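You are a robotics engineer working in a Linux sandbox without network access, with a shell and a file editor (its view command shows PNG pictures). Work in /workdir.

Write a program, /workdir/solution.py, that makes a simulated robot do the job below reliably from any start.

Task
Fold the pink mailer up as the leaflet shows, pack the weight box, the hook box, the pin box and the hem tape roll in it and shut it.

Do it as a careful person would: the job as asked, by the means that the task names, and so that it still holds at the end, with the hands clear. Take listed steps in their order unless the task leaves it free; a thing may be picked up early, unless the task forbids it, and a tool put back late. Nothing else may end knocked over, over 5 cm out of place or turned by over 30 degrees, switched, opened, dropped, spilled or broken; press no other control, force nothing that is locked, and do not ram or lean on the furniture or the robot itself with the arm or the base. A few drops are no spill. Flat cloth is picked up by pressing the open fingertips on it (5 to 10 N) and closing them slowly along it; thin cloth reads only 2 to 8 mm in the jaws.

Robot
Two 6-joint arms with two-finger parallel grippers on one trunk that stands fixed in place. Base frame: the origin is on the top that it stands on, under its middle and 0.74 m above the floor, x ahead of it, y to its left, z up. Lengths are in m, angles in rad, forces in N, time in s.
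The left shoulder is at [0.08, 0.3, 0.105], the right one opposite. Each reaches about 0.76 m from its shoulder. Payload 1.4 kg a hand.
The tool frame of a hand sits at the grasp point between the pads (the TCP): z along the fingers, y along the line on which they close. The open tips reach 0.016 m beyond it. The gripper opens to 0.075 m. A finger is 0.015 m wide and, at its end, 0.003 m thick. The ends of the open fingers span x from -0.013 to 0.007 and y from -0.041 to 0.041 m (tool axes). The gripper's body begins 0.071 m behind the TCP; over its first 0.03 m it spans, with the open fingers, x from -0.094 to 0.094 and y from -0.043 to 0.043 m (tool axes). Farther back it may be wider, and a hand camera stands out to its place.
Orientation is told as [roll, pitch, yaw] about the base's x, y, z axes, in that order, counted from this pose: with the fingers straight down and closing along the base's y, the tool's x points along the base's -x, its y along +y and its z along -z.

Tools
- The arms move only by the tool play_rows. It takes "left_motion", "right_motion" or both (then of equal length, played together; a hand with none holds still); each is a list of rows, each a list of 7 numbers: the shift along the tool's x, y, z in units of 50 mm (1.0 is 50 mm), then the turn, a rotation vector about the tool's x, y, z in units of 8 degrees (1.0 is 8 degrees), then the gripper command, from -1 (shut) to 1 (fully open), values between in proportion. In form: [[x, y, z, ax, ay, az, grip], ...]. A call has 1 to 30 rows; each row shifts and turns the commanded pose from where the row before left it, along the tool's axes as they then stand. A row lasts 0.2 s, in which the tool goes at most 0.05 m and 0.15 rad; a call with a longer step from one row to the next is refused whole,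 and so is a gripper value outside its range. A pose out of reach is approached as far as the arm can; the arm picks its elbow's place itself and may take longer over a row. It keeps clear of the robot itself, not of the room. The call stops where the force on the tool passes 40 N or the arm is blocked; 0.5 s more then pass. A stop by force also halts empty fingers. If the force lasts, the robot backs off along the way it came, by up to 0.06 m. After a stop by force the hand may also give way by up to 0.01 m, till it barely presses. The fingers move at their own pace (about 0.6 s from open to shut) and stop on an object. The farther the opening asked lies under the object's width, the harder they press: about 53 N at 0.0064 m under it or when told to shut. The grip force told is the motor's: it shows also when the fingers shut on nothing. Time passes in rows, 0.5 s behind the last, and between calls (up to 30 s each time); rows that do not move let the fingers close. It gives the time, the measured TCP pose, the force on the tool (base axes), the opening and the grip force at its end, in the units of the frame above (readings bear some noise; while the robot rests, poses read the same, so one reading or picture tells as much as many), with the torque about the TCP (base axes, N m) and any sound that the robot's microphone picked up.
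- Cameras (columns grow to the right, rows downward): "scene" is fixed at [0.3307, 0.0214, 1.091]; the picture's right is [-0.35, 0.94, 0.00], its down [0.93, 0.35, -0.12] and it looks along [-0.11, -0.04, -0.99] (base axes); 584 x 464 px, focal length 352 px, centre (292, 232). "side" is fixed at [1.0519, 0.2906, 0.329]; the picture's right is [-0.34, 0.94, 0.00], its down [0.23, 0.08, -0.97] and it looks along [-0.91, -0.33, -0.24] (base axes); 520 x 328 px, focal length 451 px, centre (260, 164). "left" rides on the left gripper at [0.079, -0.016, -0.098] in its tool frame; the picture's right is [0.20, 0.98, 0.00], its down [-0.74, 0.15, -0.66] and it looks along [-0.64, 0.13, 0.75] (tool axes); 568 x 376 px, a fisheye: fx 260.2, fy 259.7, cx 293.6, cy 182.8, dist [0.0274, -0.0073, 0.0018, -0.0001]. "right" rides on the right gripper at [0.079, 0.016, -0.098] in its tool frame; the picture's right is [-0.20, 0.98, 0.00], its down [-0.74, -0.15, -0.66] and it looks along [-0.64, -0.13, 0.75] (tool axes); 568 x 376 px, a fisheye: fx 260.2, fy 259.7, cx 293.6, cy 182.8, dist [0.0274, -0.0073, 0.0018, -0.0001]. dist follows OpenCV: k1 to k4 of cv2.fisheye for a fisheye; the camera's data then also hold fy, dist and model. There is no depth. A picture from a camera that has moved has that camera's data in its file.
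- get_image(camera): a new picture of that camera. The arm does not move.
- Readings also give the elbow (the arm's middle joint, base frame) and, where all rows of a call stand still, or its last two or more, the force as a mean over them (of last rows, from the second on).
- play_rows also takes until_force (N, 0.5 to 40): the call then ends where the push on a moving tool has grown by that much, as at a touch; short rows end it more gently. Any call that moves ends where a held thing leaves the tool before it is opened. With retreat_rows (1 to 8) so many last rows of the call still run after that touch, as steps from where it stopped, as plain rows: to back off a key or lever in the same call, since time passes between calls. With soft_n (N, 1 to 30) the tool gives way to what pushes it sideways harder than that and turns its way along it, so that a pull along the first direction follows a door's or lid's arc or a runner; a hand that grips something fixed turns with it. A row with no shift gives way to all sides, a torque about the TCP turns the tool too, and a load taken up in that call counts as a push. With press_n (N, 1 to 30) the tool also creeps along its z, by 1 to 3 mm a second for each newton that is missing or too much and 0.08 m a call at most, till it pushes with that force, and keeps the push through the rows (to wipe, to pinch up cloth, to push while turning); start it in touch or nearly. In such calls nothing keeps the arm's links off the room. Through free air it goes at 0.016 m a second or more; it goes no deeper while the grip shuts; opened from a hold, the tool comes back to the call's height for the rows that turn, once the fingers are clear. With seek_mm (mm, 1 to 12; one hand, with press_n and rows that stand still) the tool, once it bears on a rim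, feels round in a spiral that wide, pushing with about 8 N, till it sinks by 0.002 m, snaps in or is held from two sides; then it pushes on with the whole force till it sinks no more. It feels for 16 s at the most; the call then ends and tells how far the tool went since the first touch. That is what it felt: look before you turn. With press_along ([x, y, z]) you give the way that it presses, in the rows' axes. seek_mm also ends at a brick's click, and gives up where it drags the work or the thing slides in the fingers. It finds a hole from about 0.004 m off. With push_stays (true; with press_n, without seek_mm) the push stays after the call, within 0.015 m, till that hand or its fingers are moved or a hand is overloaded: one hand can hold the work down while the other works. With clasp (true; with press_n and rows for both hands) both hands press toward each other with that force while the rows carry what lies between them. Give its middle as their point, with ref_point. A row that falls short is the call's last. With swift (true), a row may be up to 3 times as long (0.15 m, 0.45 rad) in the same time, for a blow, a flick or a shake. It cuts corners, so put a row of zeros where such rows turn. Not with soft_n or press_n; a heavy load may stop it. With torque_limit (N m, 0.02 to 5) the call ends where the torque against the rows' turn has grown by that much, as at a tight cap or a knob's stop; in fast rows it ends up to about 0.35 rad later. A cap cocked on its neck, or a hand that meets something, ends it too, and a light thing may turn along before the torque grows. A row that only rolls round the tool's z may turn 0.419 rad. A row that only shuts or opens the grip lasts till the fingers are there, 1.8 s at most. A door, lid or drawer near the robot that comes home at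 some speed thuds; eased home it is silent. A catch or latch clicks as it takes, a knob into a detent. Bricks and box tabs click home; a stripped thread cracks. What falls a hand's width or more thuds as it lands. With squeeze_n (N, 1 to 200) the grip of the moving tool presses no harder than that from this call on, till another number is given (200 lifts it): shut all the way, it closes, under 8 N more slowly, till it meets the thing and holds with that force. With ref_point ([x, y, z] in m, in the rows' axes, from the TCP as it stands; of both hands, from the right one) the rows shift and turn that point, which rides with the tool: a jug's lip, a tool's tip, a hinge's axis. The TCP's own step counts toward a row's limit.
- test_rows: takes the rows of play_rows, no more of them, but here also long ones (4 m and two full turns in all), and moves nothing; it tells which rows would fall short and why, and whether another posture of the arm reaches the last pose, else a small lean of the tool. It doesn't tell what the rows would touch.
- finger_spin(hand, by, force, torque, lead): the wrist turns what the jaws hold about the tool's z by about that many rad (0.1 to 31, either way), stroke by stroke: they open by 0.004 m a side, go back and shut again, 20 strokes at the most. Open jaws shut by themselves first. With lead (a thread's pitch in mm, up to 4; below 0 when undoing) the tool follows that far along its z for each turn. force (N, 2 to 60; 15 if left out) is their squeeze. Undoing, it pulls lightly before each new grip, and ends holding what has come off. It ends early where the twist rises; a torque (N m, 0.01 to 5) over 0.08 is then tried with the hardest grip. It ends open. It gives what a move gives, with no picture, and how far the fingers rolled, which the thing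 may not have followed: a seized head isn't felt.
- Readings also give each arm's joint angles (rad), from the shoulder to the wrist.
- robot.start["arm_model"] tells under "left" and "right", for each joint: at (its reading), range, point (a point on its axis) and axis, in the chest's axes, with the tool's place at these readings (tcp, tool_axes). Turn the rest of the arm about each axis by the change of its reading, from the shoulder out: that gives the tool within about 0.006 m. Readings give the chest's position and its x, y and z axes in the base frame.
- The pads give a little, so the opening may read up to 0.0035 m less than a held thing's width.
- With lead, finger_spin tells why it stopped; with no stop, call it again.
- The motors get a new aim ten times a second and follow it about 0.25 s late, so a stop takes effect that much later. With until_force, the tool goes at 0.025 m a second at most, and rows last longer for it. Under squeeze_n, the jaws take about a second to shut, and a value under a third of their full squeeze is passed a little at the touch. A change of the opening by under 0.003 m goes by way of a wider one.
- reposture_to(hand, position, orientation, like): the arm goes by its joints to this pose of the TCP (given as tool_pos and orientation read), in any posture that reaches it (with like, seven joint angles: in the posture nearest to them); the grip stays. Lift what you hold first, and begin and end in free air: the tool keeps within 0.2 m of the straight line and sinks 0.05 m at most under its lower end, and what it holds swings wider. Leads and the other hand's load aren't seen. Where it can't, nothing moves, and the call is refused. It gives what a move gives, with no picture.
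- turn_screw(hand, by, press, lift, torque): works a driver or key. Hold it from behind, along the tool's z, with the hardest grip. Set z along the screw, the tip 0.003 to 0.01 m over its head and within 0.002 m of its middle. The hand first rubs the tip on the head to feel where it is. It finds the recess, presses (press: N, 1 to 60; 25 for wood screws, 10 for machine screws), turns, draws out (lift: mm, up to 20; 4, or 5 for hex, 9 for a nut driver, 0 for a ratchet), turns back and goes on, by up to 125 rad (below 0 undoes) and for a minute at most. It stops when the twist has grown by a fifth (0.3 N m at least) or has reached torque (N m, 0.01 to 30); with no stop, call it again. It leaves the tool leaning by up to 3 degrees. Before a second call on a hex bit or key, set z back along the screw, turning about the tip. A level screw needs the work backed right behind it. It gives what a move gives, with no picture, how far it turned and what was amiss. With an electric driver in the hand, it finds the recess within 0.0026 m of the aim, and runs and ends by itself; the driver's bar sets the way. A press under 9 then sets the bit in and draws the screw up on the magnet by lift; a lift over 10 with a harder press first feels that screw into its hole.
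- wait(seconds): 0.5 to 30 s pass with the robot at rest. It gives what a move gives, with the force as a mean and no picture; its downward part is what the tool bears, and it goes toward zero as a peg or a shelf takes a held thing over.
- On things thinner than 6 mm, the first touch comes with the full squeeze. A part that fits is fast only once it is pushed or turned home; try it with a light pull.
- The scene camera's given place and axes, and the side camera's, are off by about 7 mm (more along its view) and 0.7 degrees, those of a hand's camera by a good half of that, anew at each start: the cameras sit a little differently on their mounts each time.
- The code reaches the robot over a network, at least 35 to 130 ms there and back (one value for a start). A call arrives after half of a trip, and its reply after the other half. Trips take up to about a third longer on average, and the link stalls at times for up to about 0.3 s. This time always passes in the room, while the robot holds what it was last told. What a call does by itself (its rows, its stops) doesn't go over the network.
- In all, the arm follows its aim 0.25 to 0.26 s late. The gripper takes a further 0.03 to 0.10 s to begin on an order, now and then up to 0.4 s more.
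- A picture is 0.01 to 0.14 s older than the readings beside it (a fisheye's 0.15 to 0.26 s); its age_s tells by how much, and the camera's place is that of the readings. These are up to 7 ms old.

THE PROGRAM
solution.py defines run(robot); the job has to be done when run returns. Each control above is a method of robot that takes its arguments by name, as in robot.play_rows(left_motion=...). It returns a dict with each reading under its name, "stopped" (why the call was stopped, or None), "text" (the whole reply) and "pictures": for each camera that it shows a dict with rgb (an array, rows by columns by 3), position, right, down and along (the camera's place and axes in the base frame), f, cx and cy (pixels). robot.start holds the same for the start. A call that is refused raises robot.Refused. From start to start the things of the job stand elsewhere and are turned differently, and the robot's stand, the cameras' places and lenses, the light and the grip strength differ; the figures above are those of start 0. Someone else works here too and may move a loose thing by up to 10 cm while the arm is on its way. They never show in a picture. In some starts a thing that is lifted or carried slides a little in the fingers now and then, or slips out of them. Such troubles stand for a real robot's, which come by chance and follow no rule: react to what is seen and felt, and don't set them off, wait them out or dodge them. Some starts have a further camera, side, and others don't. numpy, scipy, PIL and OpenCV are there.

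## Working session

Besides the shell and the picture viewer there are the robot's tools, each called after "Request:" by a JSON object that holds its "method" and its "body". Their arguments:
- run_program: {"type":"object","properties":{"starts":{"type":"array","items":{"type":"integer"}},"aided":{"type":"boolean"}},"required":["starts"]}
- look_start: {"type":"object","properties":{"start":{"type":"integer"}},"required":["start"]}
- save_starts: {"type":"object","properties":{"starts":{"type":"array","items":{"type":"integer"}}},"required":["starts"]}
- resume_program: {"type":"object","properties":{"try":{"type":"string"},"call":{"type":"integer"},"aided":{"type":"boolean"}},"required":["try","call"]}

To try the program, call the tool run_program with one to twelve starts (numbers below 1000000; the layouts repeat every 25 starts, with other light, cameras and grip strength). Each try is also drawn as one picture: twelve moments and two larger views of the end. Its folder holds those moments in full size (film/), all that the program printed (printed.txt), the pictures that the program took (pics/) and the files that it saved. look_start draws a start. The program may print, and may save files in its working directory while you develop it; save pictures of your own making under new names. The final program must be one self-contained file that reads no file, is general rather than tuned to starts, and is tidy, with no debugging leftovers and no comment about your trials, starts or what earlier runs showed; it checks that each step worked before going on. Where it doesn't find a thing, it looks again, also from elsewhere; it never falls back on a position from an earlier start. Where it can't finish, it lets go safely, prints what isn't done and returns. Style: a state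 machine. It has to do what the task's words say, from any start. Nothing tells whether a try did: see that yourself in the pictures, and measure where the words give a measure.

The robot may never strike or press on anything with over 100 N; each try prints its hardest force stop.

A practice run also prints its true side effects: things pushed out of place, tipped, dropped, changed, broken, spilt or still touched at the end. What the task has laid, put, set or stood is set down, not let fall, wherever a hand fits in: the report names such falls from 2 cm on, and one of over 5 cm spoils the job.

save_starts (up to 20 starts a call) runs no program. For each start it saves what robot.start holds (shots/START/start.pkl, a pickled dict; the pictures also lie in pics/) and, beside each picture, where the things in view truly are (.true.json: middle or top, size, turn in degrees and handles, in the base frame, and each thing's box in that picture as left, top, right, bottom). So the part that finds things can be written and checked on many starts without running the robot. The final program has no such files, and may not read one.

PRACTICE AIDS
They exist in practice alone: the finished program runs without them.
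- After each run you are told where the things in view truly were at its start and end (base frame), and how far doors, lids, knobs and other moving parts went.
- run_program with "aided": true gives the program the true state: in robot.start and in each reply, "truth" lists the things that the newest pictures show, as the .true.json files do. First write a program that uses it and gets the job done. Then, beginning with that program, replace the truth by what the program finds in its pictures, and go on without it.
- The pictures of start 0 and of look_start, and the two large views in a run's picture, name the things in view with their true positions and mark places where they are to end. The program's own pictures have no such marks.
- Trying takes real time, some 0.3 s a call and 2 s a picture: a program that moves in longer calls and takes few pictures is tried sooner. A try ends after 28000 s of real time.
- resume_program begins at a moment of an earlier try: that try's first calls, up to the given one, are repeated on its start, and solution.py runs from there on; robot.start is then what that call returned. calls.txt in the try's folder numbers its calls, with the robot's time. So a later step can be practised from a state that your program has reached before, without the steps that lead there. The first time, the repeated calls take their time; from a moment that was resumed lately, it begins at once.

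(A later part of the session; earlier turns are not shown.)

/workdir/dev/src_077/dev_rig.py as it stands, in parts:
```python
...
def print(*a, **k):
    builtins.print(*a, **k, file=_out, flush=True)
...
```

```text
truly, parts that move: pink mailer right front ear turns from 90 (shut) to 0 (open) degrees: -0 at the start, -67.4 to 169.1 on the way, 89.6 at the end; pink mailer right outer wall turns from 90 (shut) to 0 (open) degrees: 0 at the start, 0 to 90.4 on the way, 89.6 at the end; pink mailer right wall top turns from 90 (shut) to 0 (open) degrees: 0 at the start, 0 to 98.5 on the way, 81.1 at the end; pink mailer right inner wall turns from 90 (shut) to 0 (open) degrees: 0 at the start, 0 to 110.4 on the way, 98.2 at the end; pink mailer right back ear turns from 90 (shut) to 0 (open) degrees: 0 at the start, 0 to 153.5 on the way, 89.6 at the end; pink mailer front wall turns from 90 (shut) to 0 (open) degrees: 0 at the start, 0 to 157.8 on the way, 86.3 at the end; pink mailer back wall turns from 90 (shut) to 0 (open) degrees: -0 at the start, -0.2 to 134 on the way, 91.2 at the end; pink mailer right lid wing turns from 90 (shut) to 0 (open) degrees: 0 at the start, 0 to 157.3 on the way, 90.6 at the end
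survey the table
fold up the front wall
fold up the back wall
fold in the right front ear
fold in the right back ear
fold in the left front ear
fold in the left back ear
roll in the left wall
roll in the right wall
set the box near the tray
pack the weight box
pack the hook box
push the first two boxes back
pack the pin box
pack the hem tape roll
set the box between the arms
fold the right lid wing
fold the left lid wing
fold the tuck flap
shut the lid
The mailer is packed and shut.

start 143: the program ran to its end; ended at 864 s after 569 calls; force stops 0; side effects: none; picture: runs/077_start143/film.png
truly, at the start (base frame, m): pink mailer middle [0.092, -0.106, 0.002], turned 45.0 degrees; weight box middle [0.344, 0.152, 0.014], turned -26.0 degrees; pink mailer inside top [0.089, -0.103, 0.003], turned 45.0 degrees; hook box middle [0.432, 0.101, 0.015], turned -33.0 degrees; pin box middle [0.383, 0.219, 0.014], turned -28.0 degrees; hem tape roll middle [0.472, 0.169, 0.015], turned -30.0 degrees; bobbin cover middle [0.481, 0.403, 0.018], turned 45.0 degrees; thread guide post middle [0.431, 0.445, 0.027], turned 45.0 degrees; notions order tray middle [0.408, 0.16, 0.005], turned -30.0 degrees; bobbin case middle [0.544, 0.332, 0.007], turned 45.0 degrees; pin rack middle [0.484, 0.442, 0.009], turned 45.0 degrees; spool felt middle [0.528, 0.45, 0.015], turned 45.0 degrees; spool pin middle [0.481, 0.495, 0.051], turned 45.0 degrees; wound bobbin middle [0.594, 0.382, 0.006], turned 45.0 degrees; hem guide middle [0.629, 0.31, 0.008], turned 45.0 degrees; pink mailer right front ear middle [0.247, -0.086, 0.002], turned to -0.0 degrees (shut 90.0, open 0.0)
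truly, at the end (base frame, m): pink mailer middle [0.233, 0.001, 0.002], turned -93.0 degrees; weight box middle [0.27, 0.04, 0.012], turned -93.0 degrees; pink mailer inside top [0.237, 0.001, 0.003], turned -93.0 degrees; hook box middle [0.263, -0.046, 0.013], turned -95.0 degrees; pin box middle [0.211, 0.034, 0.012], turned -94.0 degrees; hem tape roll middle [0.212, -0.035, 0.013], turned 63.0 degrees; notions order tray middle [0.409, 0.163, 0.005], turned -31.0 degrees; pink mailer left wall top middle [0.239, 0.096, 0.067], turned to 80.2 degrees (shut 90.0, open 0.0); thread guide post middle [0.431, 0.445, 0.027], turned 45.0 degrees; pink mailer right wall top middle [0.228, -0.094, 0.067], turned to 81.0 degrees (shut 90.0, open 0.0); pink mailer left back ear middle [0.273, 0.094, 0.032], turned to 89.6 degrees (shut 90.0, open 0.0); bobbin cover middle [0.481, 0.403, 0.018], turned 45.0 degrees; pink mailer left outer wall middle [0.239, 0.099, 0.034], turned to 89.7 degrees (shut 90.0, open 0.0); pink mailer right back ear middle [0.262, -0.096, 0.032], turned to 89.6 degrees (shut 90.0, open 0.0); pink mailer left inner wall middle [0.239, 0.092, 0.036], turned to 99.1 degrees (shut 90.0, open 0.0); pink mailer right outer wall middle [0.227, -0.097, 0.034], turned to 89.6 degrees (shut 90.0, open 0.0)
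truly, parts that move: pink mailer right front ear turns from 90 (shut) to 0 (open) degrees: -0 at the start, -69.7 to 165.6 on the way, 89.6 at the end; pink mailer right outer wall turns from 90 (shut) to 0 (open) degrees: 0 at the start, 0 to 90.4 on the way, 89.6 at the end; pink mailer right wall top turns from 90 (shut) to 0 (open) degrees: 0 at the start, 0 to 98.7 on the way, 81 at the end; pink mailer right inner wall turns from 90 (shut) to 0 (open) degrees: 0 at the start, 0 to 111.4 on the way, 98.3 at the end; pink mailer right back ear turns from 90 (shut) to 0 (open) degrees: 0 at the start, -8.5 to 149 on the way, 89.6 at the end; pink mailer front wall turns from 90 (shut) to 0 (open) degrees: 0 at the start, 0 to 158.5 on the way, 86.2 at the end; pink mailer back wall turns from 90 (shut) to 0 (open) degrees: -0 at the start, -0.4 to 135.5 on the way, 91.2 at the end; pink mailer right lid wing turns from 90 (shut) to 0 (open) degrees: 0 at the start, 0 to 152.3 on the way, 89.1 at the end
survey the table
fold up the front wall
fold up the back wall
fold in the right front ear
fold in the right back ear
fold in the left front ear
fold in the left back ear
roll in the left wall
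roll in the right wall
set the box near the tray
pack the weight box
pack the hook box
push the first two boxes back
pack the pin box
pack the hem tape roll
set the box between the arms
fold the right lid wing
fold the left lid wing
fold the tuck flap
shut the lid
The mailer is packed and shut.

start 144: the program ran to its end; ended at 796 s after 524 calls; force stops 0; side effects: none; picture: runs/077_start144/film.png
truly, at the start (base frame, m): pink mailer middle [0.163, -0.035, 0.002], turned 45.0 degrees; weight box middle [0.417, 0.276, 0.014], turned 129.0 degrees; pink mailer inside top [0.16, -0.033, 0.003], turned 45.0 degrees; hook box middle [0.359, 0.36, 0.015], turned 122.0 degrees; pin box middle [0.353, 0.232, 0.014], turned 127.0 degrees; hem tape roll middle [0.294, 0.315, 0.015], turned 125.0 degrees; notions order tray middle [0.356, 0.296, 0.005], turned 125.0 degrees; pink mailer right inner wall middle [0.306, 0.108, 0.002], turned to 0.0 degrees (shut 90.0, open 0.0); bobbin cover middle [0.552, 0.474, 0.018], turned 45.0 degrees; thread guide post middle [0.502, 0.516, 0.027], turned 45.0 degrees; bobbin case middle [0.615, 0.403, 0.007], turned 45.0 degrees; pink mailer right wall top middle [0.281, 0.083, 0.002], turned to 0.0 degrees (shut 90.0, open 0.0); pink mailer front wall middle [0.231, -0.103, 0.002], turned to 0.0 degrees (shut 90.0, open 0.0); pin rack middle [0.555, 0.513, 0.009], turned 45.0 degrees; pink mailer right outer wall middle [0.255, 0.057, 0.002], turned to 0.0 degrees (shut 90.0, open 0.0); pink mailer right back ear middle [0.183, 0.119, 0.002], turned to 0.0 degrees (shut 90.0, open 0.0)
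truly, at the end (base frame, m): pink mailer middle [0.244, 0.001, 0.002], turned -95.0 degrees; weight box middle [0.281, 0.036, 0.012], turned 85.0 degrees; pink mailer inside top [0.248, 0.001, 0.003], turned -95.0 degrees; hook box middle [0.276, -0.046, 0.013], turned 82.0 degrees; pin box middle [0.219, 0.035, 0.012], turned 86.0 degrees; hem tape roll middle [0.215, -0.031, 0.013], turned 40.0 degrees; notions order tray middle [0.356, 0.296, 0.005], turned 125.0 degrees; pink mailer left wall top middle [0.251, 0.096, 0.067], turned to 80.2 degrees (shut 90.0, open 0.0); pink mailer right wall top middle [0.236, -0.094, 0.067], turned to 79.9 degrees (shut 90.0, open 0.0); pink mailer left outer wall middle [0.251, 0.099, 0.034], turned to 89.7 degrees (shut 90.0, open 0.0); pink mailer left inner wall middle [0.251, 0.092, 0.036], turned to 99.1 degrees (shut 90.0, open 0.0); pink mailer right back ear middle [0.271, -0.096, 0.032], turned to 89.6 degrees (shut 90.0, open 0.0); pink mailer right outer wall middle [0.236, -0.097, 0.034], turned to 89.7 degrees (shut 90.0, open 0.0); pink mailer left front ear middle [0.214, 0.099, 0.035], turned to 89.7 degrees (shut 90.0, open 0.0); pink mailer right inner wall middle [0.236, -0.09, 0.036], turned to 99.3 degrees (shut 90.0, open 0.0); pink mailer right lid wing middle [0.237, -0.086, 0.04], turned to 89.1 degrees (shut 90.0, open 0.0)
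truly, parts that move: pink mailer right inner wall turns from 90 (shut) to 0 (open) degrees: 0 at the start, 0 to 111.6 on the way, 99.3 at the end; pink mailer right wall top turns from 90 (shut) to 0 (open) degrees: 0 at the start, 0 to 98.5 on the way, 79.9 at the end; pink mailer front wall turns from 90 (shut) to 0 (open) degrees: 0 at the start, -0.2 to 159 on the way, 86.1 at the end; pink mailer right outer wall turns from 90 (shut) to 0 (open) degrees: 0 at the start, 0 to 90.4 on the way, 89.7 at the end; pink mailer right back ear turns from 90 (shut) to 0 (open) degrees: 0 at the start, -1.3 to 152.1 on the way, 89.6 at the end; pink mailer back wall turns from 90 (shut) to 0 (open) degrees: -0 at the start, -0.2 to 134.9 on the way, 91.2 at the end; pink mailer right front ear turns from 90 (shut) to 0 (open) degrees: -0 at the start, -71.4 to 165.9 on the way, 89.7 at the end; pink mailer left outer wall turns from 90 (shut) to 0 (open) degrees: 0 at the start, 0 to 90.4 on the way, 89.7 at the end
survey the table
fold up the front wall
fold up the back wall
fold in the right front ear
fold in the right back ear
fold in the left front ear
fold in the left back ear
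roll in the left wall
roll in the right wall
set the box near the tray
pack the weight box
pack the hook box
push the first two boxes back
pack the pin box
pack the hem tape roll
set the box between the arms
fold the right lid wing
fold the left lid wing
fold the tuck flap
shut the lid
The mailer is packed and shut.

start 145: the program ran to its end; ended at 785 s after 510 calls; force stops 0; side effects: none; picture: runs/077_start145/film.png
truly, at the start (base frame, m): pink mailer middle [0.233, 0.035, 0.002], turned 45.0 degrees; weight box middle [0.329, 0.392, 0.014], turned -44.0 degrees; pink mailer inside top [0.231, 0.038, 0.003], turned 45.0 degrees; hook box middle [0.398, 0.316, 0.015], turned -51.0 degrees; pin box middle [0.387, 0.444, 0.014], turned -46.0 degrees; hem tape roll middle [0.456, 0.369, 0.015], turned -48.0 degrees; notions order tray middle [0.392, 0.38, 0.005], turned -48.0 degrees; pink mailer right inner wall middle [0.376, 0.178, 0.002], turned to 0.0 degrees (shut 90.0, open 0.0); pink mailer right wall top middle [0.351, 0.153, 0.002], turned to 0.0 degrees (shut 90.0, open 0.0); pink mailer right back ear middle [0.253, 0.19, 0.002], turned to 0.0 degrees (shut 90.0, open 0.0); pink mailer right outer wall middle [0.326, 0.128, 0.002], turned to 0.0 degrees (shut 90.0, open 0.0); pink mailer right lid wing middle [0.176, 0.25, 0.002], turned to 0.0 degrees (shut 90.0, open 0.0); pink mailer right front ear middle [0.388, 0.055, 0.002], turned to -0.0 degrees (shut 90.0, open 0.0); pink mailer left front ear middle [0.213, -0.119, 0.002], turned to -0.0 degrees (shut 90.0, open 0.0); pink mailer front wall middle [0.301, -0.033, 0.002], turned to 0.0 degrees (shut 90.0, open 0.0); pink mailer back wall middle [0.165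, 0.104, 0.002], turned to -0.0 degrees (shut 90.0, open 0.0)
truly, at the end (base frame, m): pink mailer middle [0.261, -0.002, 0.002], turned -89.0 degrees; weight box middle [0.296, 0.036, 0.012], turned -88.0 degrees; pink mailer inside top [0.265, -0.002, 0.003], turned -89.0 degrees; hook box middle [0.297, -0.05, 0.013], turned -95.0 degrees; pin box middle [0.238, 0.03, 0.012], turned -89.0 degrees; hem tape roll middle [0.24, -0.04, 0.013], turned -129.0 degrees; notions order tray middle [0.392, 0.38, 0.005], turned -48.0 degrees; pink mailer left wall top middle [0.259, 0.093, 0.067], turned to 80.0 degrees (shut 90.0, open 0.0); pink mailer right wall top middle [0.263, -0.097, 0.067], turned to 80.8 degrees (shut 90.0, open 0.0); pink mailer left back ear middle [0.294, 0.094, 0.032], turned to 89.6 degrees (shut 90.0, open 0.0); pink mailer right back ear middle [0.297, -0.096, 0.032], turned to 89.6 degrees (shut 90.0, open 0.0); pink mailer left outer wall middle [0.259, 0.097, 0.034], turned to 89.7 degrees (shut 90.0, open 0.0); pink mailer right outer wall middle [0.263, -0.1, 0.034], turned to 89.6 degrees (shut 90.0, open 0.0); pink mailer left inner wall middle [0.259, 0.089, 0.036], turned to 99.2 degrees (shut 90.0, open 0.0); pink mailer left lid wing middle [0.259, 0.085, 0.04], turned to 89.1 degrees (shut 90.0, open 0.0); pink mailer right inner wall middle [0.262, -0.093, 0.036], turned to 98.5 degrees (shut 90.0, open 0.0)
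truly, parts that move: pink mailer right inner wall turns from 90 (shut) to 0 (open) degrees: 0 at the start, 0 to 110.7 on the way, 98.5 at the end; pink mailer right wall top turns from 90 (shut) to 0 (open) degrees: 0 at the start, 0 to 98.5 on the way, 80.8 at the end; pink mailer right back ear turns from 90 (shut) to 0 (open) degrees: 0 at the start, 0 to 141.7 on the way, 89.6 at the end; pink mailer right outer wall turns from 90 (shut) to 0 (open) degrees: 0 at the start, 0 to 90.4 on the way, 89.6 at the end; pink mailer right lid wing turns from 90 (shut) to 0 (open) degrees: 0 at the start, -1.3 to 143.3 on the way, 89.1 at the end; pink mailer right front ear turns from 90 (shut) to 0 (open) degrees: -0 at the start, -71.9 to 160.9 on the way, 89.6 at the end; pink mailer left front ear turns from 90 (shut) to 0 (open) degrees: -0 at the start, -71.9 to 164.8 on the way, 89.5 at the end; pink mailer front wall turns from 90 (shut) to 0 (open) degrees: 0 at the start, 0 to 159.2 on the way, 86.3 at the end
survey the table
fold up the front wall
fold up the back wall
fold in the right front ear
fold in the right back ear
fold in the left front ear
fold in the left back ear
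roll in the left wall
roll in the right wall
set the box near the tray
pack the weight box
pack the hook box
push the first two boxes back
pack the pin box
pack the hem tape roll
set the box between the arms
fold the right lid wing
fold the left lid wing
fold the tuck flap
shut the lid
The mailer is packed and shut.

start 146: the program ran to its end; ended at 871 s after 557 calls; force stops 0; side effects: none; picture: runs/077_start146/film.png
truly, at the start (base frame, m): pink mailer middle [0.163, -0.035, 0.002], turned 45.0 degrees; weight box middle [0.426, 0.19, 0.014], turned 46.0 degrees; pink mailer inside top [0.16, -0.033, 0.003], turned 45.0 degrees; hook box middle [0.502, 0.258, 0.015], turned 39.0 degrees; pin box middle [0.374, 0.248, 0.014], turned 44.0 degrees; hem tape roll middle [0.449, 0.316, 0.015], turned 42.0 degrees; notions order tray middle [0.438, 0.253, 0.005], turned 42.0 degrees; pink mailer right inner wall middle [0.306, 0.108, 0.002], turned to 0.0 degrees (shut 90.0, open 0.0); bobbin cover middle [0.552, 0.474, 0.018], turned 45.0 degrees; thread guide post middle [0.502, 0.516, 0.027], turned 45.0 degrees; bobbin case middle [0.615, 0.403, 0.007], turned 45.0 degrees; pink mailer right wall top middle [0.281, 0.083, 0.002], turned to 0.0 degrees (shut 90.0, open 0.0); pink mailer front wall middle [0.231, -0.103, 0.002], turned to 0.0 degrees (shut 90.0, open 0.0); pin rack middle [0.555, 0.513, 0.009], turned 45.0 degrees; pink mailer right outer wall middle [0.255, 0.057, 0.002], turned to 0.0 degrees (shut 90.0, open 0.0); pink mailer right back ear middle [0.183, 0.119, 0.002], turned to 0.0 degrees (shut 90.0, open 0.0)
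truly, at the end (base frame, m): pink mailer middle [0.251, -0.061, 0.002], turned -90.0 degrees; weight box middle [0.284, -0.022, 0.012], turned -90.0 degrees; pink mailer inside top [0.255, -0.061, 0.003], turned -90.0 degrees; hook box middle [0.284, -0.105, 0.013], turned -92.0 degrees; pin box middle [0.228, -0.029, 0.012], turned 90.0 degrees; hem tape roll middle [0.228, -0.099, 0.013], turned -41.0 degrees; pink mailer right wall top middle [0.251, -0.156, 0.067], turned to 79.6 degrees (shut 90.0, open 0.0); pink mailer right back ear middle [0.286, -0.156, 0.032], turned to 89.6 degrees (shut 90.0, open 0.0); notions order tray middle [0.438, 0.253, 0.005], turned 42.0 degrees; pink mailer right outer wall middle [0.251, -0.159, 0.034], turned to 89.7 degrees (shut 90.0, open 0.0); pink mailer right lid wing middle [0.251, -0.148, 0.04], turned to 89.1 degrees (shut 90.0, open 0.0); pink mailer right inner wall middle [0.251, -0.152, 0.036], turned to 99.7 degrees (shut 90.0, open 0.0); pink mailer right front ear middle [0.214, -0.156, 0.035], turned to 89.6 degrees (shut 90.0, open 0.0); pink mailer lid middle [0.251, -0.061, 0.064], turned to 91.0 degrees (shut 90.0, open 0.0); pink mailer back wall middle [0.315, -0.061, 0.034], turned to 91.1 degrees (shut 90.0, open 0.0); pink mailer left wall top middle [0.251, 0.034, 0.067], turned to 80.1 degrees (shut 90.0, open 0.0)
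truly, parts that move: pink mailer right inner wall turns from 90 (shut) to 0 (open) degrees: 0 at the start, 0 to 111.7 on the way, 99.7 at the end; pink mailer right wall top turns from 90 (shut) to 0 (open) degrees: 0 at the start, 0 to 99.1 on the way, 79.6 at the end; pink mailer front wall turns from 90 (shut) to 0 (open) degrees: 0 at the start, -4.2 to 148.6 on the way, 85.8 at the end; pink mailer right outer wall turns from 90 (shut) to 0 (open) degrees: 0 at the start, -0.1 to 90.4 on the way, 89.7 at the end; pink mailer right back ear turns from 90 (shut) to 0 (open) degrees: 0 at the start, -1.6 to 154.5 on the way, 89.6 at the end; pink mailer back wall turns from 90 (shut) to 0 (open) degrees: -0 at the start, -0.9 to 135.1 on the way, 91.1 at the end; pink mailer right front ear turns from 90 (shut) to 0 (open) degrees: -0 at the start, -34.4 to 161.9 on the way, 89.6 at the end; pink mailer left outer wall turns from 90 (shut) to 0 (open) degrees: 0 at the start, -0.3 to 90.4 on the way, 89.7 at the end
survey the table
fold up the front wall
fold up the back wall
fold in the right front ear
fold in the right back ear
fold in the left front ear
fold in the left back ear
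roll in the left wall
roll in the right wall
set the box near the tray
pack the weight box
pack the hook box
  the fingers missed the hook box
pack the hook box
push the first two boxes back
pack the pin box
pack the hem tape roll
set the box between the arms
fold the right lid wing
fold the left lid wing
fold the tuck flap
shut the lid
The mailer is packed and shut.

start 147: the program ran to its end; ended at 902 s after 590 calls; force stops 0; side effects: none; picture: runs/077_start147/film.png
truly, at the start (base frame, m): pink mailer middle [0.233, 0.035, 0.002], turned 45.0 degrees; weight box middle [0.455, 0.407, 0.014], turned 66.0 degrees; pink mailer inside top [0.231, 0.038, 0.003], turned 45.0 degrees; hook box middle [0.503, 0.497, 0.015], turned 59.0 degrees; pin box middle [0.386, 0.444, 0.014], turned 64.0 degrees; hem tape roll middle [0.434, 0.534, 0.015], turned 62.0 degrees; pink mailer left front ear middle [0.213, -0.119, 0.002], turned to -0.0 degrees (shut 90.0, open 0.0); pink mailer front wall middle [0.301, -0.033, 0.002], turned to 0.0 degrees (shut 90.0, open 0.0); notions order tray middle [0.445, 0.47, 0.005], turned 62.0 degrees; leaflet middle [-0.091, 0.426, 0.133], turned 54.0 degrees; pink mailer left outer wall middle [0.141, -0.057, 0.002], turned to 0.0 degrees (shut 90.0, open 0.0); pink mailer right front ear middle [0.388, 0.055, 0.002], turned to -0.0 degrees (shut 90.0, open 0.0); pink mailer left wall top middle [0.115, -0.083, 0.002], turned to 0.0 degrees (shut 90.0, open 0.0); pink mailer left inner wall middle [0.09, -0.108, 0.002], turned to 0.0 degrees (shut 90.0, open 0.0); thread guide post middle [0.573, 0.587, 0.027], turned 45.0 degrees; pink mailer right lid wing middle [0.176, 0.25, 0.002], turned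 to 0.0 degrees (shut 90.0, open 0.0)
truly, at the end (base frame, m): pink mailer middle [0.26, -0.002, 0.002], turned -90.0 degrees; weight box middle [0.299, 0.039, 0.012], turned -89.0 degrees; pink mailer inside top [0.264, -0.002, 0.003], turned -90.0 degrees; hook box middle [0.298, -0.05, 0.013], turned -93.0 degrees; pin box middle [0.241, 0.028, 0.012], turned 90.0 degrees; hem tape roll middle [0.247, -0.04, 0.013], turned -20.0 degrees; pink mailer right lid wing middle [0.259, -0.089, 0.088], turned to 89.0 degrees (shut 90.0, open 0.0); pink mailer right wall top middle [0.261, -0.097, 0.067], turned to 80.3 degrees (shut 90.0, open 0.0); pink mailer left lid wing middle [0.258, 0.084, 0.088], turned to 93.2 degrees (shut 90.0, open 0.0); pink mailer left wall top middle [0.26, 0.093, 0.067], turned to 81.4 degrees (shut 90.0, open 0.0); pink mailer right back ear middle [0.296, -0.097, 0.032], turned to 89.6 degrees (shut 90.0, open 0.0); pink mailer right outer wall middle [0.261, -0.1, 0.034], turned to 89.7 degrees (shut 90.0, open 0.0); pink mailer right inner wall middle [0.261, -0.093, 0.036], turned to 99.0 degrees (shut 90.0, open 0.0); pink mailer left back ear middle [0.294, 0.093, 0.032], turned to 89.6 degrees (shut 90.0, open 0.0); pink mailer left outer wall middle [0.26, 0.097, 0.034], turned to 89.6 degrees (shut 90.0, open 0.0); pink mailer left inner wall middle [0.26, 0.09, 0.036], turned to 97.9 degrees (shut 90.0, open 0.0)
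truly, parts that move: pink mailer left front ear turns from 90 (shut) to 0 (open) degrees: -0 at the start, -55.1 to 162.7 on the way, 89.5 at the end; pink mailer front wall turns from 90 (shut) to 0 (open) degrees: 0 at the start, -0.1 to 154.3 on the way, 85.8 at the end; pink mailer left outer wall turns from 90 (shut) to 0 (open) degrees: 0 at the start, 0 to 90.5 on the way, 89.6 at the end; pink mailer right front ear turns from 90 (shut) to 0 (open) degrees: -0 at the start, -55.1 to 162.8 on the way, 89.6 at the end; pink mailer left wall top turns from 90 (shut) to 0 (open) degrees: 0 at the start, -0.2 to 99 on the way, 81.4 at the end; pink mailer left inner wall turns from 90 (shut) to 0 (open) degrees: 0 at the start, -0.2 to 111.1 on the way, 97.9 at the end; pink mailer right lid wing turns from 90 (shut) to 0 (open) degrees: 0 at the start, 0 to 152.7 on the way, 89 at the end; pink mailer right outer wall turns from 90 (shut) to 0 (open) degrees: 0 at the start, 0 to 90.4 on the way, 89.7 at the end
survey the table
fold up the front wall
fold up the back wall
fold in the right front ear
fold in the right back ear
fold in the left front ear
fold in the left back ear
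roll in the left wall
roll in the right wall
set the box near the tray
pack the weight box
pack the hook box
push the first two boxes back
pack the pin box
pack the hem tape roll
set the box between the arms
fold the right lid wing
set the box between the arms
fold the left lid wing
fold the tuck flap
shut the lid
fold the tuck flap
  the fingers missed the tuck flap
fold the tuck flap
  the fingers missed the tuck flap
fold the tuck flap
  the fingers missed the tuck flap
Not done: fold the tuck flap; shut the lid

start 148: the program ran to its end; ended at 849 s after 557 calls; force stops 0; side effects: none; picture: runs/077_start148/film.png
truly, at the start (base frame, m): pink mailer middle [0.163, -0.035, 0.002], turned 45.0 degrees; weight box middle [0.332, 0.373, 0.014], turned -22.0 degrees; pink mailer inside top [0.16, -0.033, 0.003], turned 45.0 degrees; hook box middle [0.424, 0.329, 0.015], turned -29.0 degrees; pin box middle [0.366, 0.443, 0.014], turned -24.0 degrees; hem tape roll middle [0.458, 0.4, 0.015], turned -26.0 degrees; notions order tray middle [0.395, 0.386, 0.005], turned -26.0 degrees; pink mailer right inner wall middle [0.306, 0.108, 0.002], turned to 0.0 degrees (shut 90.0, open 0.0); bobbin cover middle [0.552, 0.474, 0.018], turned 45.0 degrees; thread guide post middle [0.502, 0.516, 0.027], turned 45.0 degrees; bobbin case middle [0.615, 0.403, 0.007], turned 45.0 degrees; pink mailer right wall top middle [0.281, 0.083, 0.002], turned to 0.0 degrees (shut 90.0, open 0.0); pink mailer front wall middle [0.231, -0.103, 0.002], turned to 0.0 degrees (shut 90.0, open 0.0); pin rack middle [0.555, 0.513, 0.009], turned 45.0 degrees; pink mailer left front ear middle [0.143, -0.19, 0.002], turned to -0.0 degrees (shut 90.0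, open 0.0); pink mailer right outer wall middle [0.255, 0.057, 0.002], turned to 0.0 degrees (shut 90.0, open 0.0)
truly, at the end (base frame, m): pink mailer middle [0.212, -0.062, 0.002], turned -86.0 degrees; weight box middle [0.239, -0.024, 0.012], turned -87.0 degrees; pink mailer inside top [0.216, -0.062, 0.003], turned -86.0 degrees; hook box middle [0.246, -0.107, 0.013], turned -88.0 degrees; pin box middle [0.181, -0.033, 0.012], turned -86.0 degrees; hem tape roll middle [0.183, -0.102, 0.013], turned -105.0 degrees; pink mailer right wall top middle [0.218, -0.157, 0.067], turned to 80.8 degrees (shut 90.0, open 0.0); pink mailer right back ear middle [0.252, -0.155, 0.032], turned to 89.6 degrees (shut 90.0, open 0.0); notions order tray middle [0.395, 0.386, 0.005], turned -26.0 degrees; pink mailer right outer wall middle [0.218, -0.16, 0.034], turned to 89.6 degrees (shut 90.0, open 0.0); pink mailer right lid wing middle [0.217, -0.149, 0.04], turned to 89.1 degrees (shut 90.0, open 0.0); pink mailer right inner wall middle [0.218, -0.153, 0.036], turned to 98.5 degrees (shut 90.0, open 0.0); pink mailer right front ear middle [0.18, -0.159, 0.035], turned to 89.6 degrees (shut 90.0, open 0.0); pink mailer back wall middle [0.275, -0.058, 0.034], turned to 91.2 degrees (shut 90.0, open 0.0); pink mailer lid middle [0.212, -0.062, 0.064], turned to 91.0 degrees (shut 90.0, open 0.0); pink mailer left wall top middle [0.205, 0.033, 0.067], turned to 80.4 degrees (shut 90.0, open 0.0)
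truly, parts that move: pink mailer right inner wall turns from 90 (shut) to 0 (open) degrees: 0 at the start, 0 to 111.6 on the way, 98.5 at the end; pink mailer right wall top turns from 90 (shut) to 0 (open) degrees: 0 at the start, 0 to 98.1 on the way, 80.8 at the end; pink mailer front wall turns from 90 (shut) to 0 (open) degrees: 0 at the start, 0 to 158.6 on the way, 86.1 at the end; pink mailer left front ear turns from 90 (shut) to 0 (open) degrees: -0 at the start, -70.4 to 155.3 on the way, 89.6 at the end; pink mailer right outer wall turns from 90 (shut) to 0 (open) degrees: 0 at the start, 0 to 90.4 on the way, 89.6 at the end; pink mailer left outer wall turns from 90 (shut) to 0 (open) degrees: 0 at the start, 0 to 90.4 on the way, 89.6 at the end; pink mailer back wall turns from 90 (shut) to 0 (open) degrees: -0 at the start, -0.2 to 143.5 on the way, 91.2 at the end; pink mailer left wall top turns from 90 (shut) to 0 (open) degrees: 0 at the start, -0.1 to 98.2 on the way, 80.4 at the end
survey the table
fold up the front wall
fold up the back wall
  the fingers missed the front wall
fold up the back wall
fold in the right front ear
fold in the right front ear
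fold in the right back ear
fold in the left front ear
fold in the left back ear
roll in the left wall
roll in the right wall
set the box near the tray
pack the weight box
pack the hook box
push the first two boxes back
pack the pin box
pack the hem tape roll
set the box between the arms
fold the right lid wing
fold the left lid wing
fold the tuck flap
shut the lid
The mailer is packed and shut.

start 149: the program ran to its end; ended at 825 s after 513 calls; force stops 0; side effects: none; picture: runs/077_start149/film.png
truly, at the start (base frame, m): pink mailer middle [0.163, -0.035, 0.002], turned 45.0 degrees; weight box middle [0.377, 0.411, 0.014], turned -132.0 degrees; pink mailer inside top [0.16, -0.033, 0.003], turned 45.0 degrees; hook box middle [0.304, 0.34, 0.015], turned -139.0 degrees; pin box middle [0.431, 0.355, 0.014], turned -134.0 degrees; hem tape roll middle [0.359, 0.283, 0.015], turned -136.0 degrees; notions order tray middle [0.368, 0.347, 0.005], turned -136.0 degrees; pink mailer right inner wall middle [0.306, 0.108, 0.002], turned to 0.0 degrees (shut 90.0, open 0.0); thread guide post middle [0.502, 0.516, 0.027], turned 45.0 degrees; bobbin case middle [0.615, 0.403, 0.007], turned 45.0 degrees; pink mailer right wall top middle [0.281, 0.083, 0.002], turned to 0.0 degrees (shut 90.0, open 0.0); pink mailer front wall middle [0.231, -0.103, 0.002], turned to 0.0 degrees (shut 90.0, open 0.0); pin rack middle [0.555, 0.513, 0.009], turned 45.0 degrees; pink mailer left front ear middle [0.143, -0.19, 0.002], turned to -0.0 degrees (shut 90.0, open 0.0); pink mailer right outer wall middle [0.255, 0.057, 0.002], turned to 0.0 degrees (shut 90.0, open 0.0); pink mailer right back ear middle [0.183, 0.119, 0.002], turned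 to 0.0 degrees (shut 90.0, open 0.0)
truly, at the end (base frame, m): pink mailer middle [0.237, 0.014, 0.002], turned -92.0 degrees; weight box middle [0.271, 0.058, 0.012], turned 94.0 degrees; pink mailer inside top [0.241, 0.014, 0.003], turned -92.0 degrees; hook box middle [0.27, -0.029, 0.013], turned 86.0 degrees; pin box middle [0.216, 0.048, 0.012], turned -93.0 degrees; hem tape roll middle [0.211, -0.019, 0.013], turned 141.0 degrees; notions order tray middle [0.368, 0.347, 0.005], turned -136.0 degrees; pink mailer left wall top middle [0.241, 0.11, 0.067], turned to 79.9 degrees (shut 90.0, open 0.0); pink mailer left back ear middle [0.276, 0.108, 0.032], turned to 89.6 degrees (shut 90.0, open 0.0); pink mailer left outer wall middle [0.241, 0.113, 0.034], turned to 89.7 degrees (shut 90.0, open 0.0); pink mailer left inner wall middle [0.241, 0.106, 0.036], turned to 99.4 degrees (shut 90.0, open 0.0); pink mailer left lid wing middle [0.241, 0.102, 0.04], turned to 89.1 degrees (shut 90.0, open 0.0); pink mailer right wall top middle [0.234, -0.081, 0.067], turned to 82.3 degrees (shut 90.0, open 0.0); pink mailer left front ear middle [0.203, 0.111, 0.035], turned to 89.5 degrees (shut 90.0, open 0.0); pink mailer right back ear middle [0.269, -0.082, 0.032], turned to 89.6 degrees (shut 90.0, open 0.0); pink mailer right outer wall middle [0.234, -0.084, 0.034], turned to 89.6 degrees (shut 90.0, open 0.0)
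truly, parts that move: pink mailer right inner wall turns from 90 (shut) to 0 (open) degrees: 0 at the start, 0 to 112 on the way, 97 at the end; pink mailer right wall top turns from 90 (shut) to 0 (open) degrees: 0 at the start, 0 to 98.5 on the way, 82.3 at the end; pink mailer front wall turns from 90 (shut) to 0 (open) degrees: 0 at the start, -0.8 to 159.4 on the way, 85.7 at the end; pink mailer left front ear turns from 90 (shut) to 0 (open) degrees: -0 at the start, -72.9 to 160.5 on the way, 89.5 at the end; pink mailer right outer wall turns from 90 (shut) to 0 (open) degrees: 0 at the start, 0 to 90.4 on the way, 89.6 at the end; pink mailer right back ear turns from 90 (shut) to 0 (open) degrees: 0 at the start, -9.3 to 148.8 on the way, 89.6 at the end; pink mailer back wall turns from 90 (shut) to 0 (open) degrees: -0 at the start, -0.3 to 139.4 on the way, 91.2 at the end; pink mailer left outer wall turns from 90 (shut) to 0 (open) degrees: 0 at the start, 0 to 90.4 on the way, 89.7 at the end
survey the table
fold up the front wall
fold up the back wall
fold in the right front ear
fold in the right back ear
fold in the left front ear
fold in the left back ear
roll in the left wall
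roll in the right wall
set the box near the tray
pack the weight box
pack the hook box
push the first two boxes back
pack the pin box
pack the hem tape roll
set the box between the arms
fold the right lid wing
fold the left lid wing
fold the tuck flap
shut the lid
The mailer is packed and shut.

start 150: the program ran to its end; ended at 858 s after 561 calls; force stops 0; side effects: none; picture: runs/077_start150/film.png
truly, at the start (base frame, m): pink mailer middle [0.092, -0.106, 0.002], turned 45.0 degrees; weight box middle [0.339, 0.238, 0.014], turned -42.0 degrees; pink mailer inside top [0.089, -0.103, 0.003], turned 45.0 degrees; hook box middle [0.41, 0.164, 0.015], turned -49.0 degrees; pin box middle [0.395, 0.292, 0.014], turned -44.0 degrees; hem tape roll middle [0.466, 0.219, 0.015], turned -46.0 degrees; notions order tray middle [0.402, 0.228, 0.005], turned -46.0 degrees; bobbin cover middle [0.481, 0.403, 0.018], turned 45.0 degrees; thread guide post middle [0.431, 0.445, 0.027], turned 45.0 degrees; bobbin case middle [0.544, 0.332, 0.007], turned 45.0 degrees; pin rack middle [0.484, 0.442, 0.009], turned 45.0 degrees; spool felt middle [0.528, 0.45, 0.015], turned 45.0 degrees; spool pin middle [0.481, 0.495, 0.051], turned 45.0 degrees; wound bobbin middle [0.594, 0.382, 0.006], turned 45.0 degrees; hem guide middle [0.629, 0.31, 0.008], turned 45.0 degrees; pink mailer right front ear middle [0.247, -0.086, 0.002], turned to -0.0 degrees (shut 90.0, open 0.0)
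truly, at the end (base frame, m): pink mailer middle [0.234, -0.054, 0.002], turned -92.0 degrees; weight box middle [0.269, -0.018, 0.012], turned -93.0 degrees; pink mailer inside top [0.238, -0.054, 0.003], turned -92.0 degrees; hook box middle [0.267, -0.1, 0.013], turned -95.0 degrees; pin box middle [0.214, -0.022, 0.012], turned -93.0 degrees; hem tape roll middle [0.213, -0.091, 0.013], turned -130.0 degrees; notions order tray middle [0.402, 0.228, 0.005], turned -46.0 degrees; pink mailer right wall top middle [0.231, -0.149, 0.067], turned to 81.6 degrees (shut 90.0, open 0.0); pink mailer right back ear middle [0.266, -0.15, 0.032], turned to 89.6 degrees (shut 90.0, open 0.0); pink mailer right outer wall middle [0.231, -0.153, 0.034], turned to 89.6 degrees (shut 90.0, open 0.0); pink mailer right lid wing middle [0.231, -0.142, 0.04], turned to 89.1 degrees (shut 90.0, open 0.0); pink mailer right inner wall middle [0.231, -0.146, 0.036], turned to 97.7 degrees (shut 90.0, open 0.0); thread guide post middle [0.431, 0.445, 0.027], turned 45.0 degrees; bobbin cover middle [0.481, 0.403, 0.018], turned 45.0 degrees; pink mailer right front ear middle [0.194, -0.148, 0.035], turned to 89.5 degrees (shut 90.0, open 0.0); bobbin case middle [0.544, 0.332, 0.007], turned 45.0 degrees
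truly, parts that move: pink mailer right front ear turns from 90 (shut) to 0 (open) degrees: -0 at the start, -52.7 to 156.2 on the way, 89.5 at the end; pink mailer right outer wall turns from 90 (shut) to 0 (open) degrees: 0 at the start, 0 to 90.4 on the way, 89.6 at the end; pink mailer right wall top turns from 90 (shut) to 0 (open) degrees: 0 at the start, 0 to 99.4 on the way, 81.6 at the end; pink mailer right inner wall turns from 90 (shut) to 0 (open) degrees: 0 at the start, 0 to 111.5 on the way, 97.7 at the end; pink mailer right back ear turns from 90 (shut) to 0 (open) degrees: 0 at the start, -8.8 to 149.9 on the way, 89.6 at the end; pink mailer front wall turns from 90 (shut) to 0 (open) degrees: 0 at the start, -2.3 to 153.5 on the way, 86.2 at the end; pink mailer back wall turns from 90 (shut) to 0 (open) degrees: -0 at the start, -0.3 to 139.2 on the way, 91.2 at the end; pink mailer right lid wing turns from 90 (shut) to 0 (open) degrees: 0 at the start, 0 to 149.3 on the way, 89.1 at the end
survey the table
fold up the front wall
fold up the back wall
fold in the right front ear
fold in the right back ear
fold in the left front ear
fold in the left back ear
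roll in the left wall
roll in the right wall
set the box near the tray
pack the weight box
pack the hook box
push the first two boxes back
pack the pin box
pack the hem tape roll
set the box between the arms
fold the right lid wing
fold the left lid wing
fold the tuck flap
shut the lid
The mailer is packed and shut.

start 151: the program ran to its end; ended at 846 s after 537 calls; force stops 0; side effects: none; picture: runs/077_start151/film.png
truly, at the start (base frame, m): pink mailer middle [0.127, -0.071, 0.002], turned 45.0 degrees; weight box middle [0.376, 0.249, 0.014], turned 64.0 degrees; pink mailer inside top [0.124, -0.068, 0.003], turned 45.0 degrees; hook box middle [0.427, 0.337, 0.015], turned 57.0 degrees; pin box middle [0.309, 0.288, 0.014], turned 62.0 degrees; hem tape roll middle [0.359, 0.377, 0.015], turned 60.0 degrees; notions order tray middle [0.368, 0.313, 0.005], turned 60.0 degrees; bobbin cover middle [0.516, 0.438, 0.018], turned 45.0 degrees; thread guide post middle [0.467, 0.481, 0.027], turned 45.0 degrees; bobbin case middle [0.58, 0.368, 0.007], turned 45.0 degrees; pin rack middle [0.52, 0.477, 0.009], turned 45.0 degrees; spool pin middle [0.516, 0.53, 0.051], turned 45.0 degrees; pink mailer right inner wall middle [0.27, 0.072, 0.002], turned to 0.0 degrees (shut 90.0, open 0.0); pink mailer front wall middle [0.195, -0.139, 0.002], turned to 0.0 degrees (shut 90.0, open 0.0); hem guide middle [0.664, 0.346, 0.008], turned 45.0 degrees; wound bobbin middle [0.629, 0.417, 0.006], turned 45.0 degrees
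truly, at the end (base frame, m): pink mailer middle [0.212, 0.004, 0.002], turned -90.0 degrees; weight box middle [0.249, 0.046, 0.012], turned -87.0 degrees; pink mailer inside top [0.216, 0.004, 0.003], turned -90.0 degrees; hook box middle [0.248, -0.043, 0.013], turned -94.0 degrees; pin box middle [0.188, 0.035, 0.012], turned 90.0 degrees; hem tape roll middle [0.189, -0.034, 0.013], turned -22.0 degrees; notions order tray middle [0.368, 0.313, 0.005], turned 60.0 degrees; pink mailer left wall top middle [0.211, 0.099, 0.067], turned to 81.9 degrees (shut 90.0, open 0.0); pink mailer right wall top middle [0.213, -0.091, 0.067], turned to 79.6 degrees (shut 90.0, open 0.0); pink mailer right back ear middle [0.247, -0.091, 0.032], turned to 89.6 degrees (shut 90.0, open 0.0); pink mailer left outer wall middle [0.211, 0.102, 0.034], turned to 89.6 degrees (shut 90.0, open 0.0); pink mailer right outer wall middle [0.213, -0.095, 0.034], turned to 89.7 degrees (shut 90.0, open 0.0); pink mailer left inner wall middle [0.211, 0.095, 0.035], turned to 97.4 degrees (shut 90.0, open 0.0); thread guide post middle [0.467, 0.481, 0.027], turned 45.0 degrees; pink mailer right inner wall middle [0.213, -0.088, 0.036], turned to 99.7 degrees (shut 90.0, open 0.0); pink mailer right lid wing middle [0.213, -0.083, 0.04], turned to 90.8 degrees (shut 90.0, open 0.0)
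truly, parts that move: pink mailer right inner wall turns from 90 (shut) to 0 (open) degrees: 0 at the start, 0 to 110.8 on the way, 99.7 at the end; pink mailer front wall turns from 90 (shut) to 0 (open) degrees: 0 at the start, -0.6 to 159.1 on the way, 86.3 at the end; pink mailer right outer wall turns from 90 (shut) to 0 (open) degrees: 0 at the start, 0 to 90.4 on the way, 89.7 at the end; pink mailer right front ear turns from 90 (shut) to 0 (open) degrees: -0 at the start, -71.8 to 168.1 on the way, 89.6 at the end; pink mailer right wall top turns from 90 (shut) to 0 (open) degrees: 0 at the start, -0.1 to 98.5 on the way, 79.6 at the end; pink mailer back wall turns from 90 (shut) to 0 (open) degrees: -0 at the start, -0.1 to 137.8 on the way, 91.1 at the end; pink mailer right back ear turns from 90 (shut) to 0 (open) degrees: 0 at the start, -6.1 to 147.3 on the way, 89.6 at the end; pink mailer left outer wall turns from 90 (shut) to 0 (open) degrees: 0 at the start, 0 to 90.4 on the way, 89.6 at the end
survey the table
fold up the front wall
fold up the back wall
fold in the right front ear
fold in the right back ear
fold in the left front ear
fold in the left back ear
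roll in the left wall
roll in the right wall
set the box near the tray
pack the weight box
pack the hook box
push the first two boxes back
pack the pin box
pack the hem tape roll
set the box between the arms
fold the right lid wing
fold the left lid wing
fold the tuck flap
shut the lid
The mailer is packed and shut.
```

```bash
cd /workdir; cp solution.py dev/solution_077_clean.py; ls runs/077_start147 runs/077_start147/film; python3 -c "
from PIL import Image
print(Image.open('runs/077_start147/film.png').size)"; tail -5 runs/077_start147/calls.txt | cut -c1-200
```

```text
runs/077_start147:
calls.txt
film
film.png
pics
printed.txt
solution.py

runs/077_start147/film:
00_0s.png
01_306s.png
02_447s.png
03_632s.png
04_694s.png
05_727s.png
06_768s.png
07_814s.png
08_866s.png
09_885s.png
10_897s.png
11_902s.png
(1280, 1000)
586 900.7 s get_image
587 900.8 s get_image
588 901.3 s get_image
589 901.4 s get_image
590 901.5 s get_image
```

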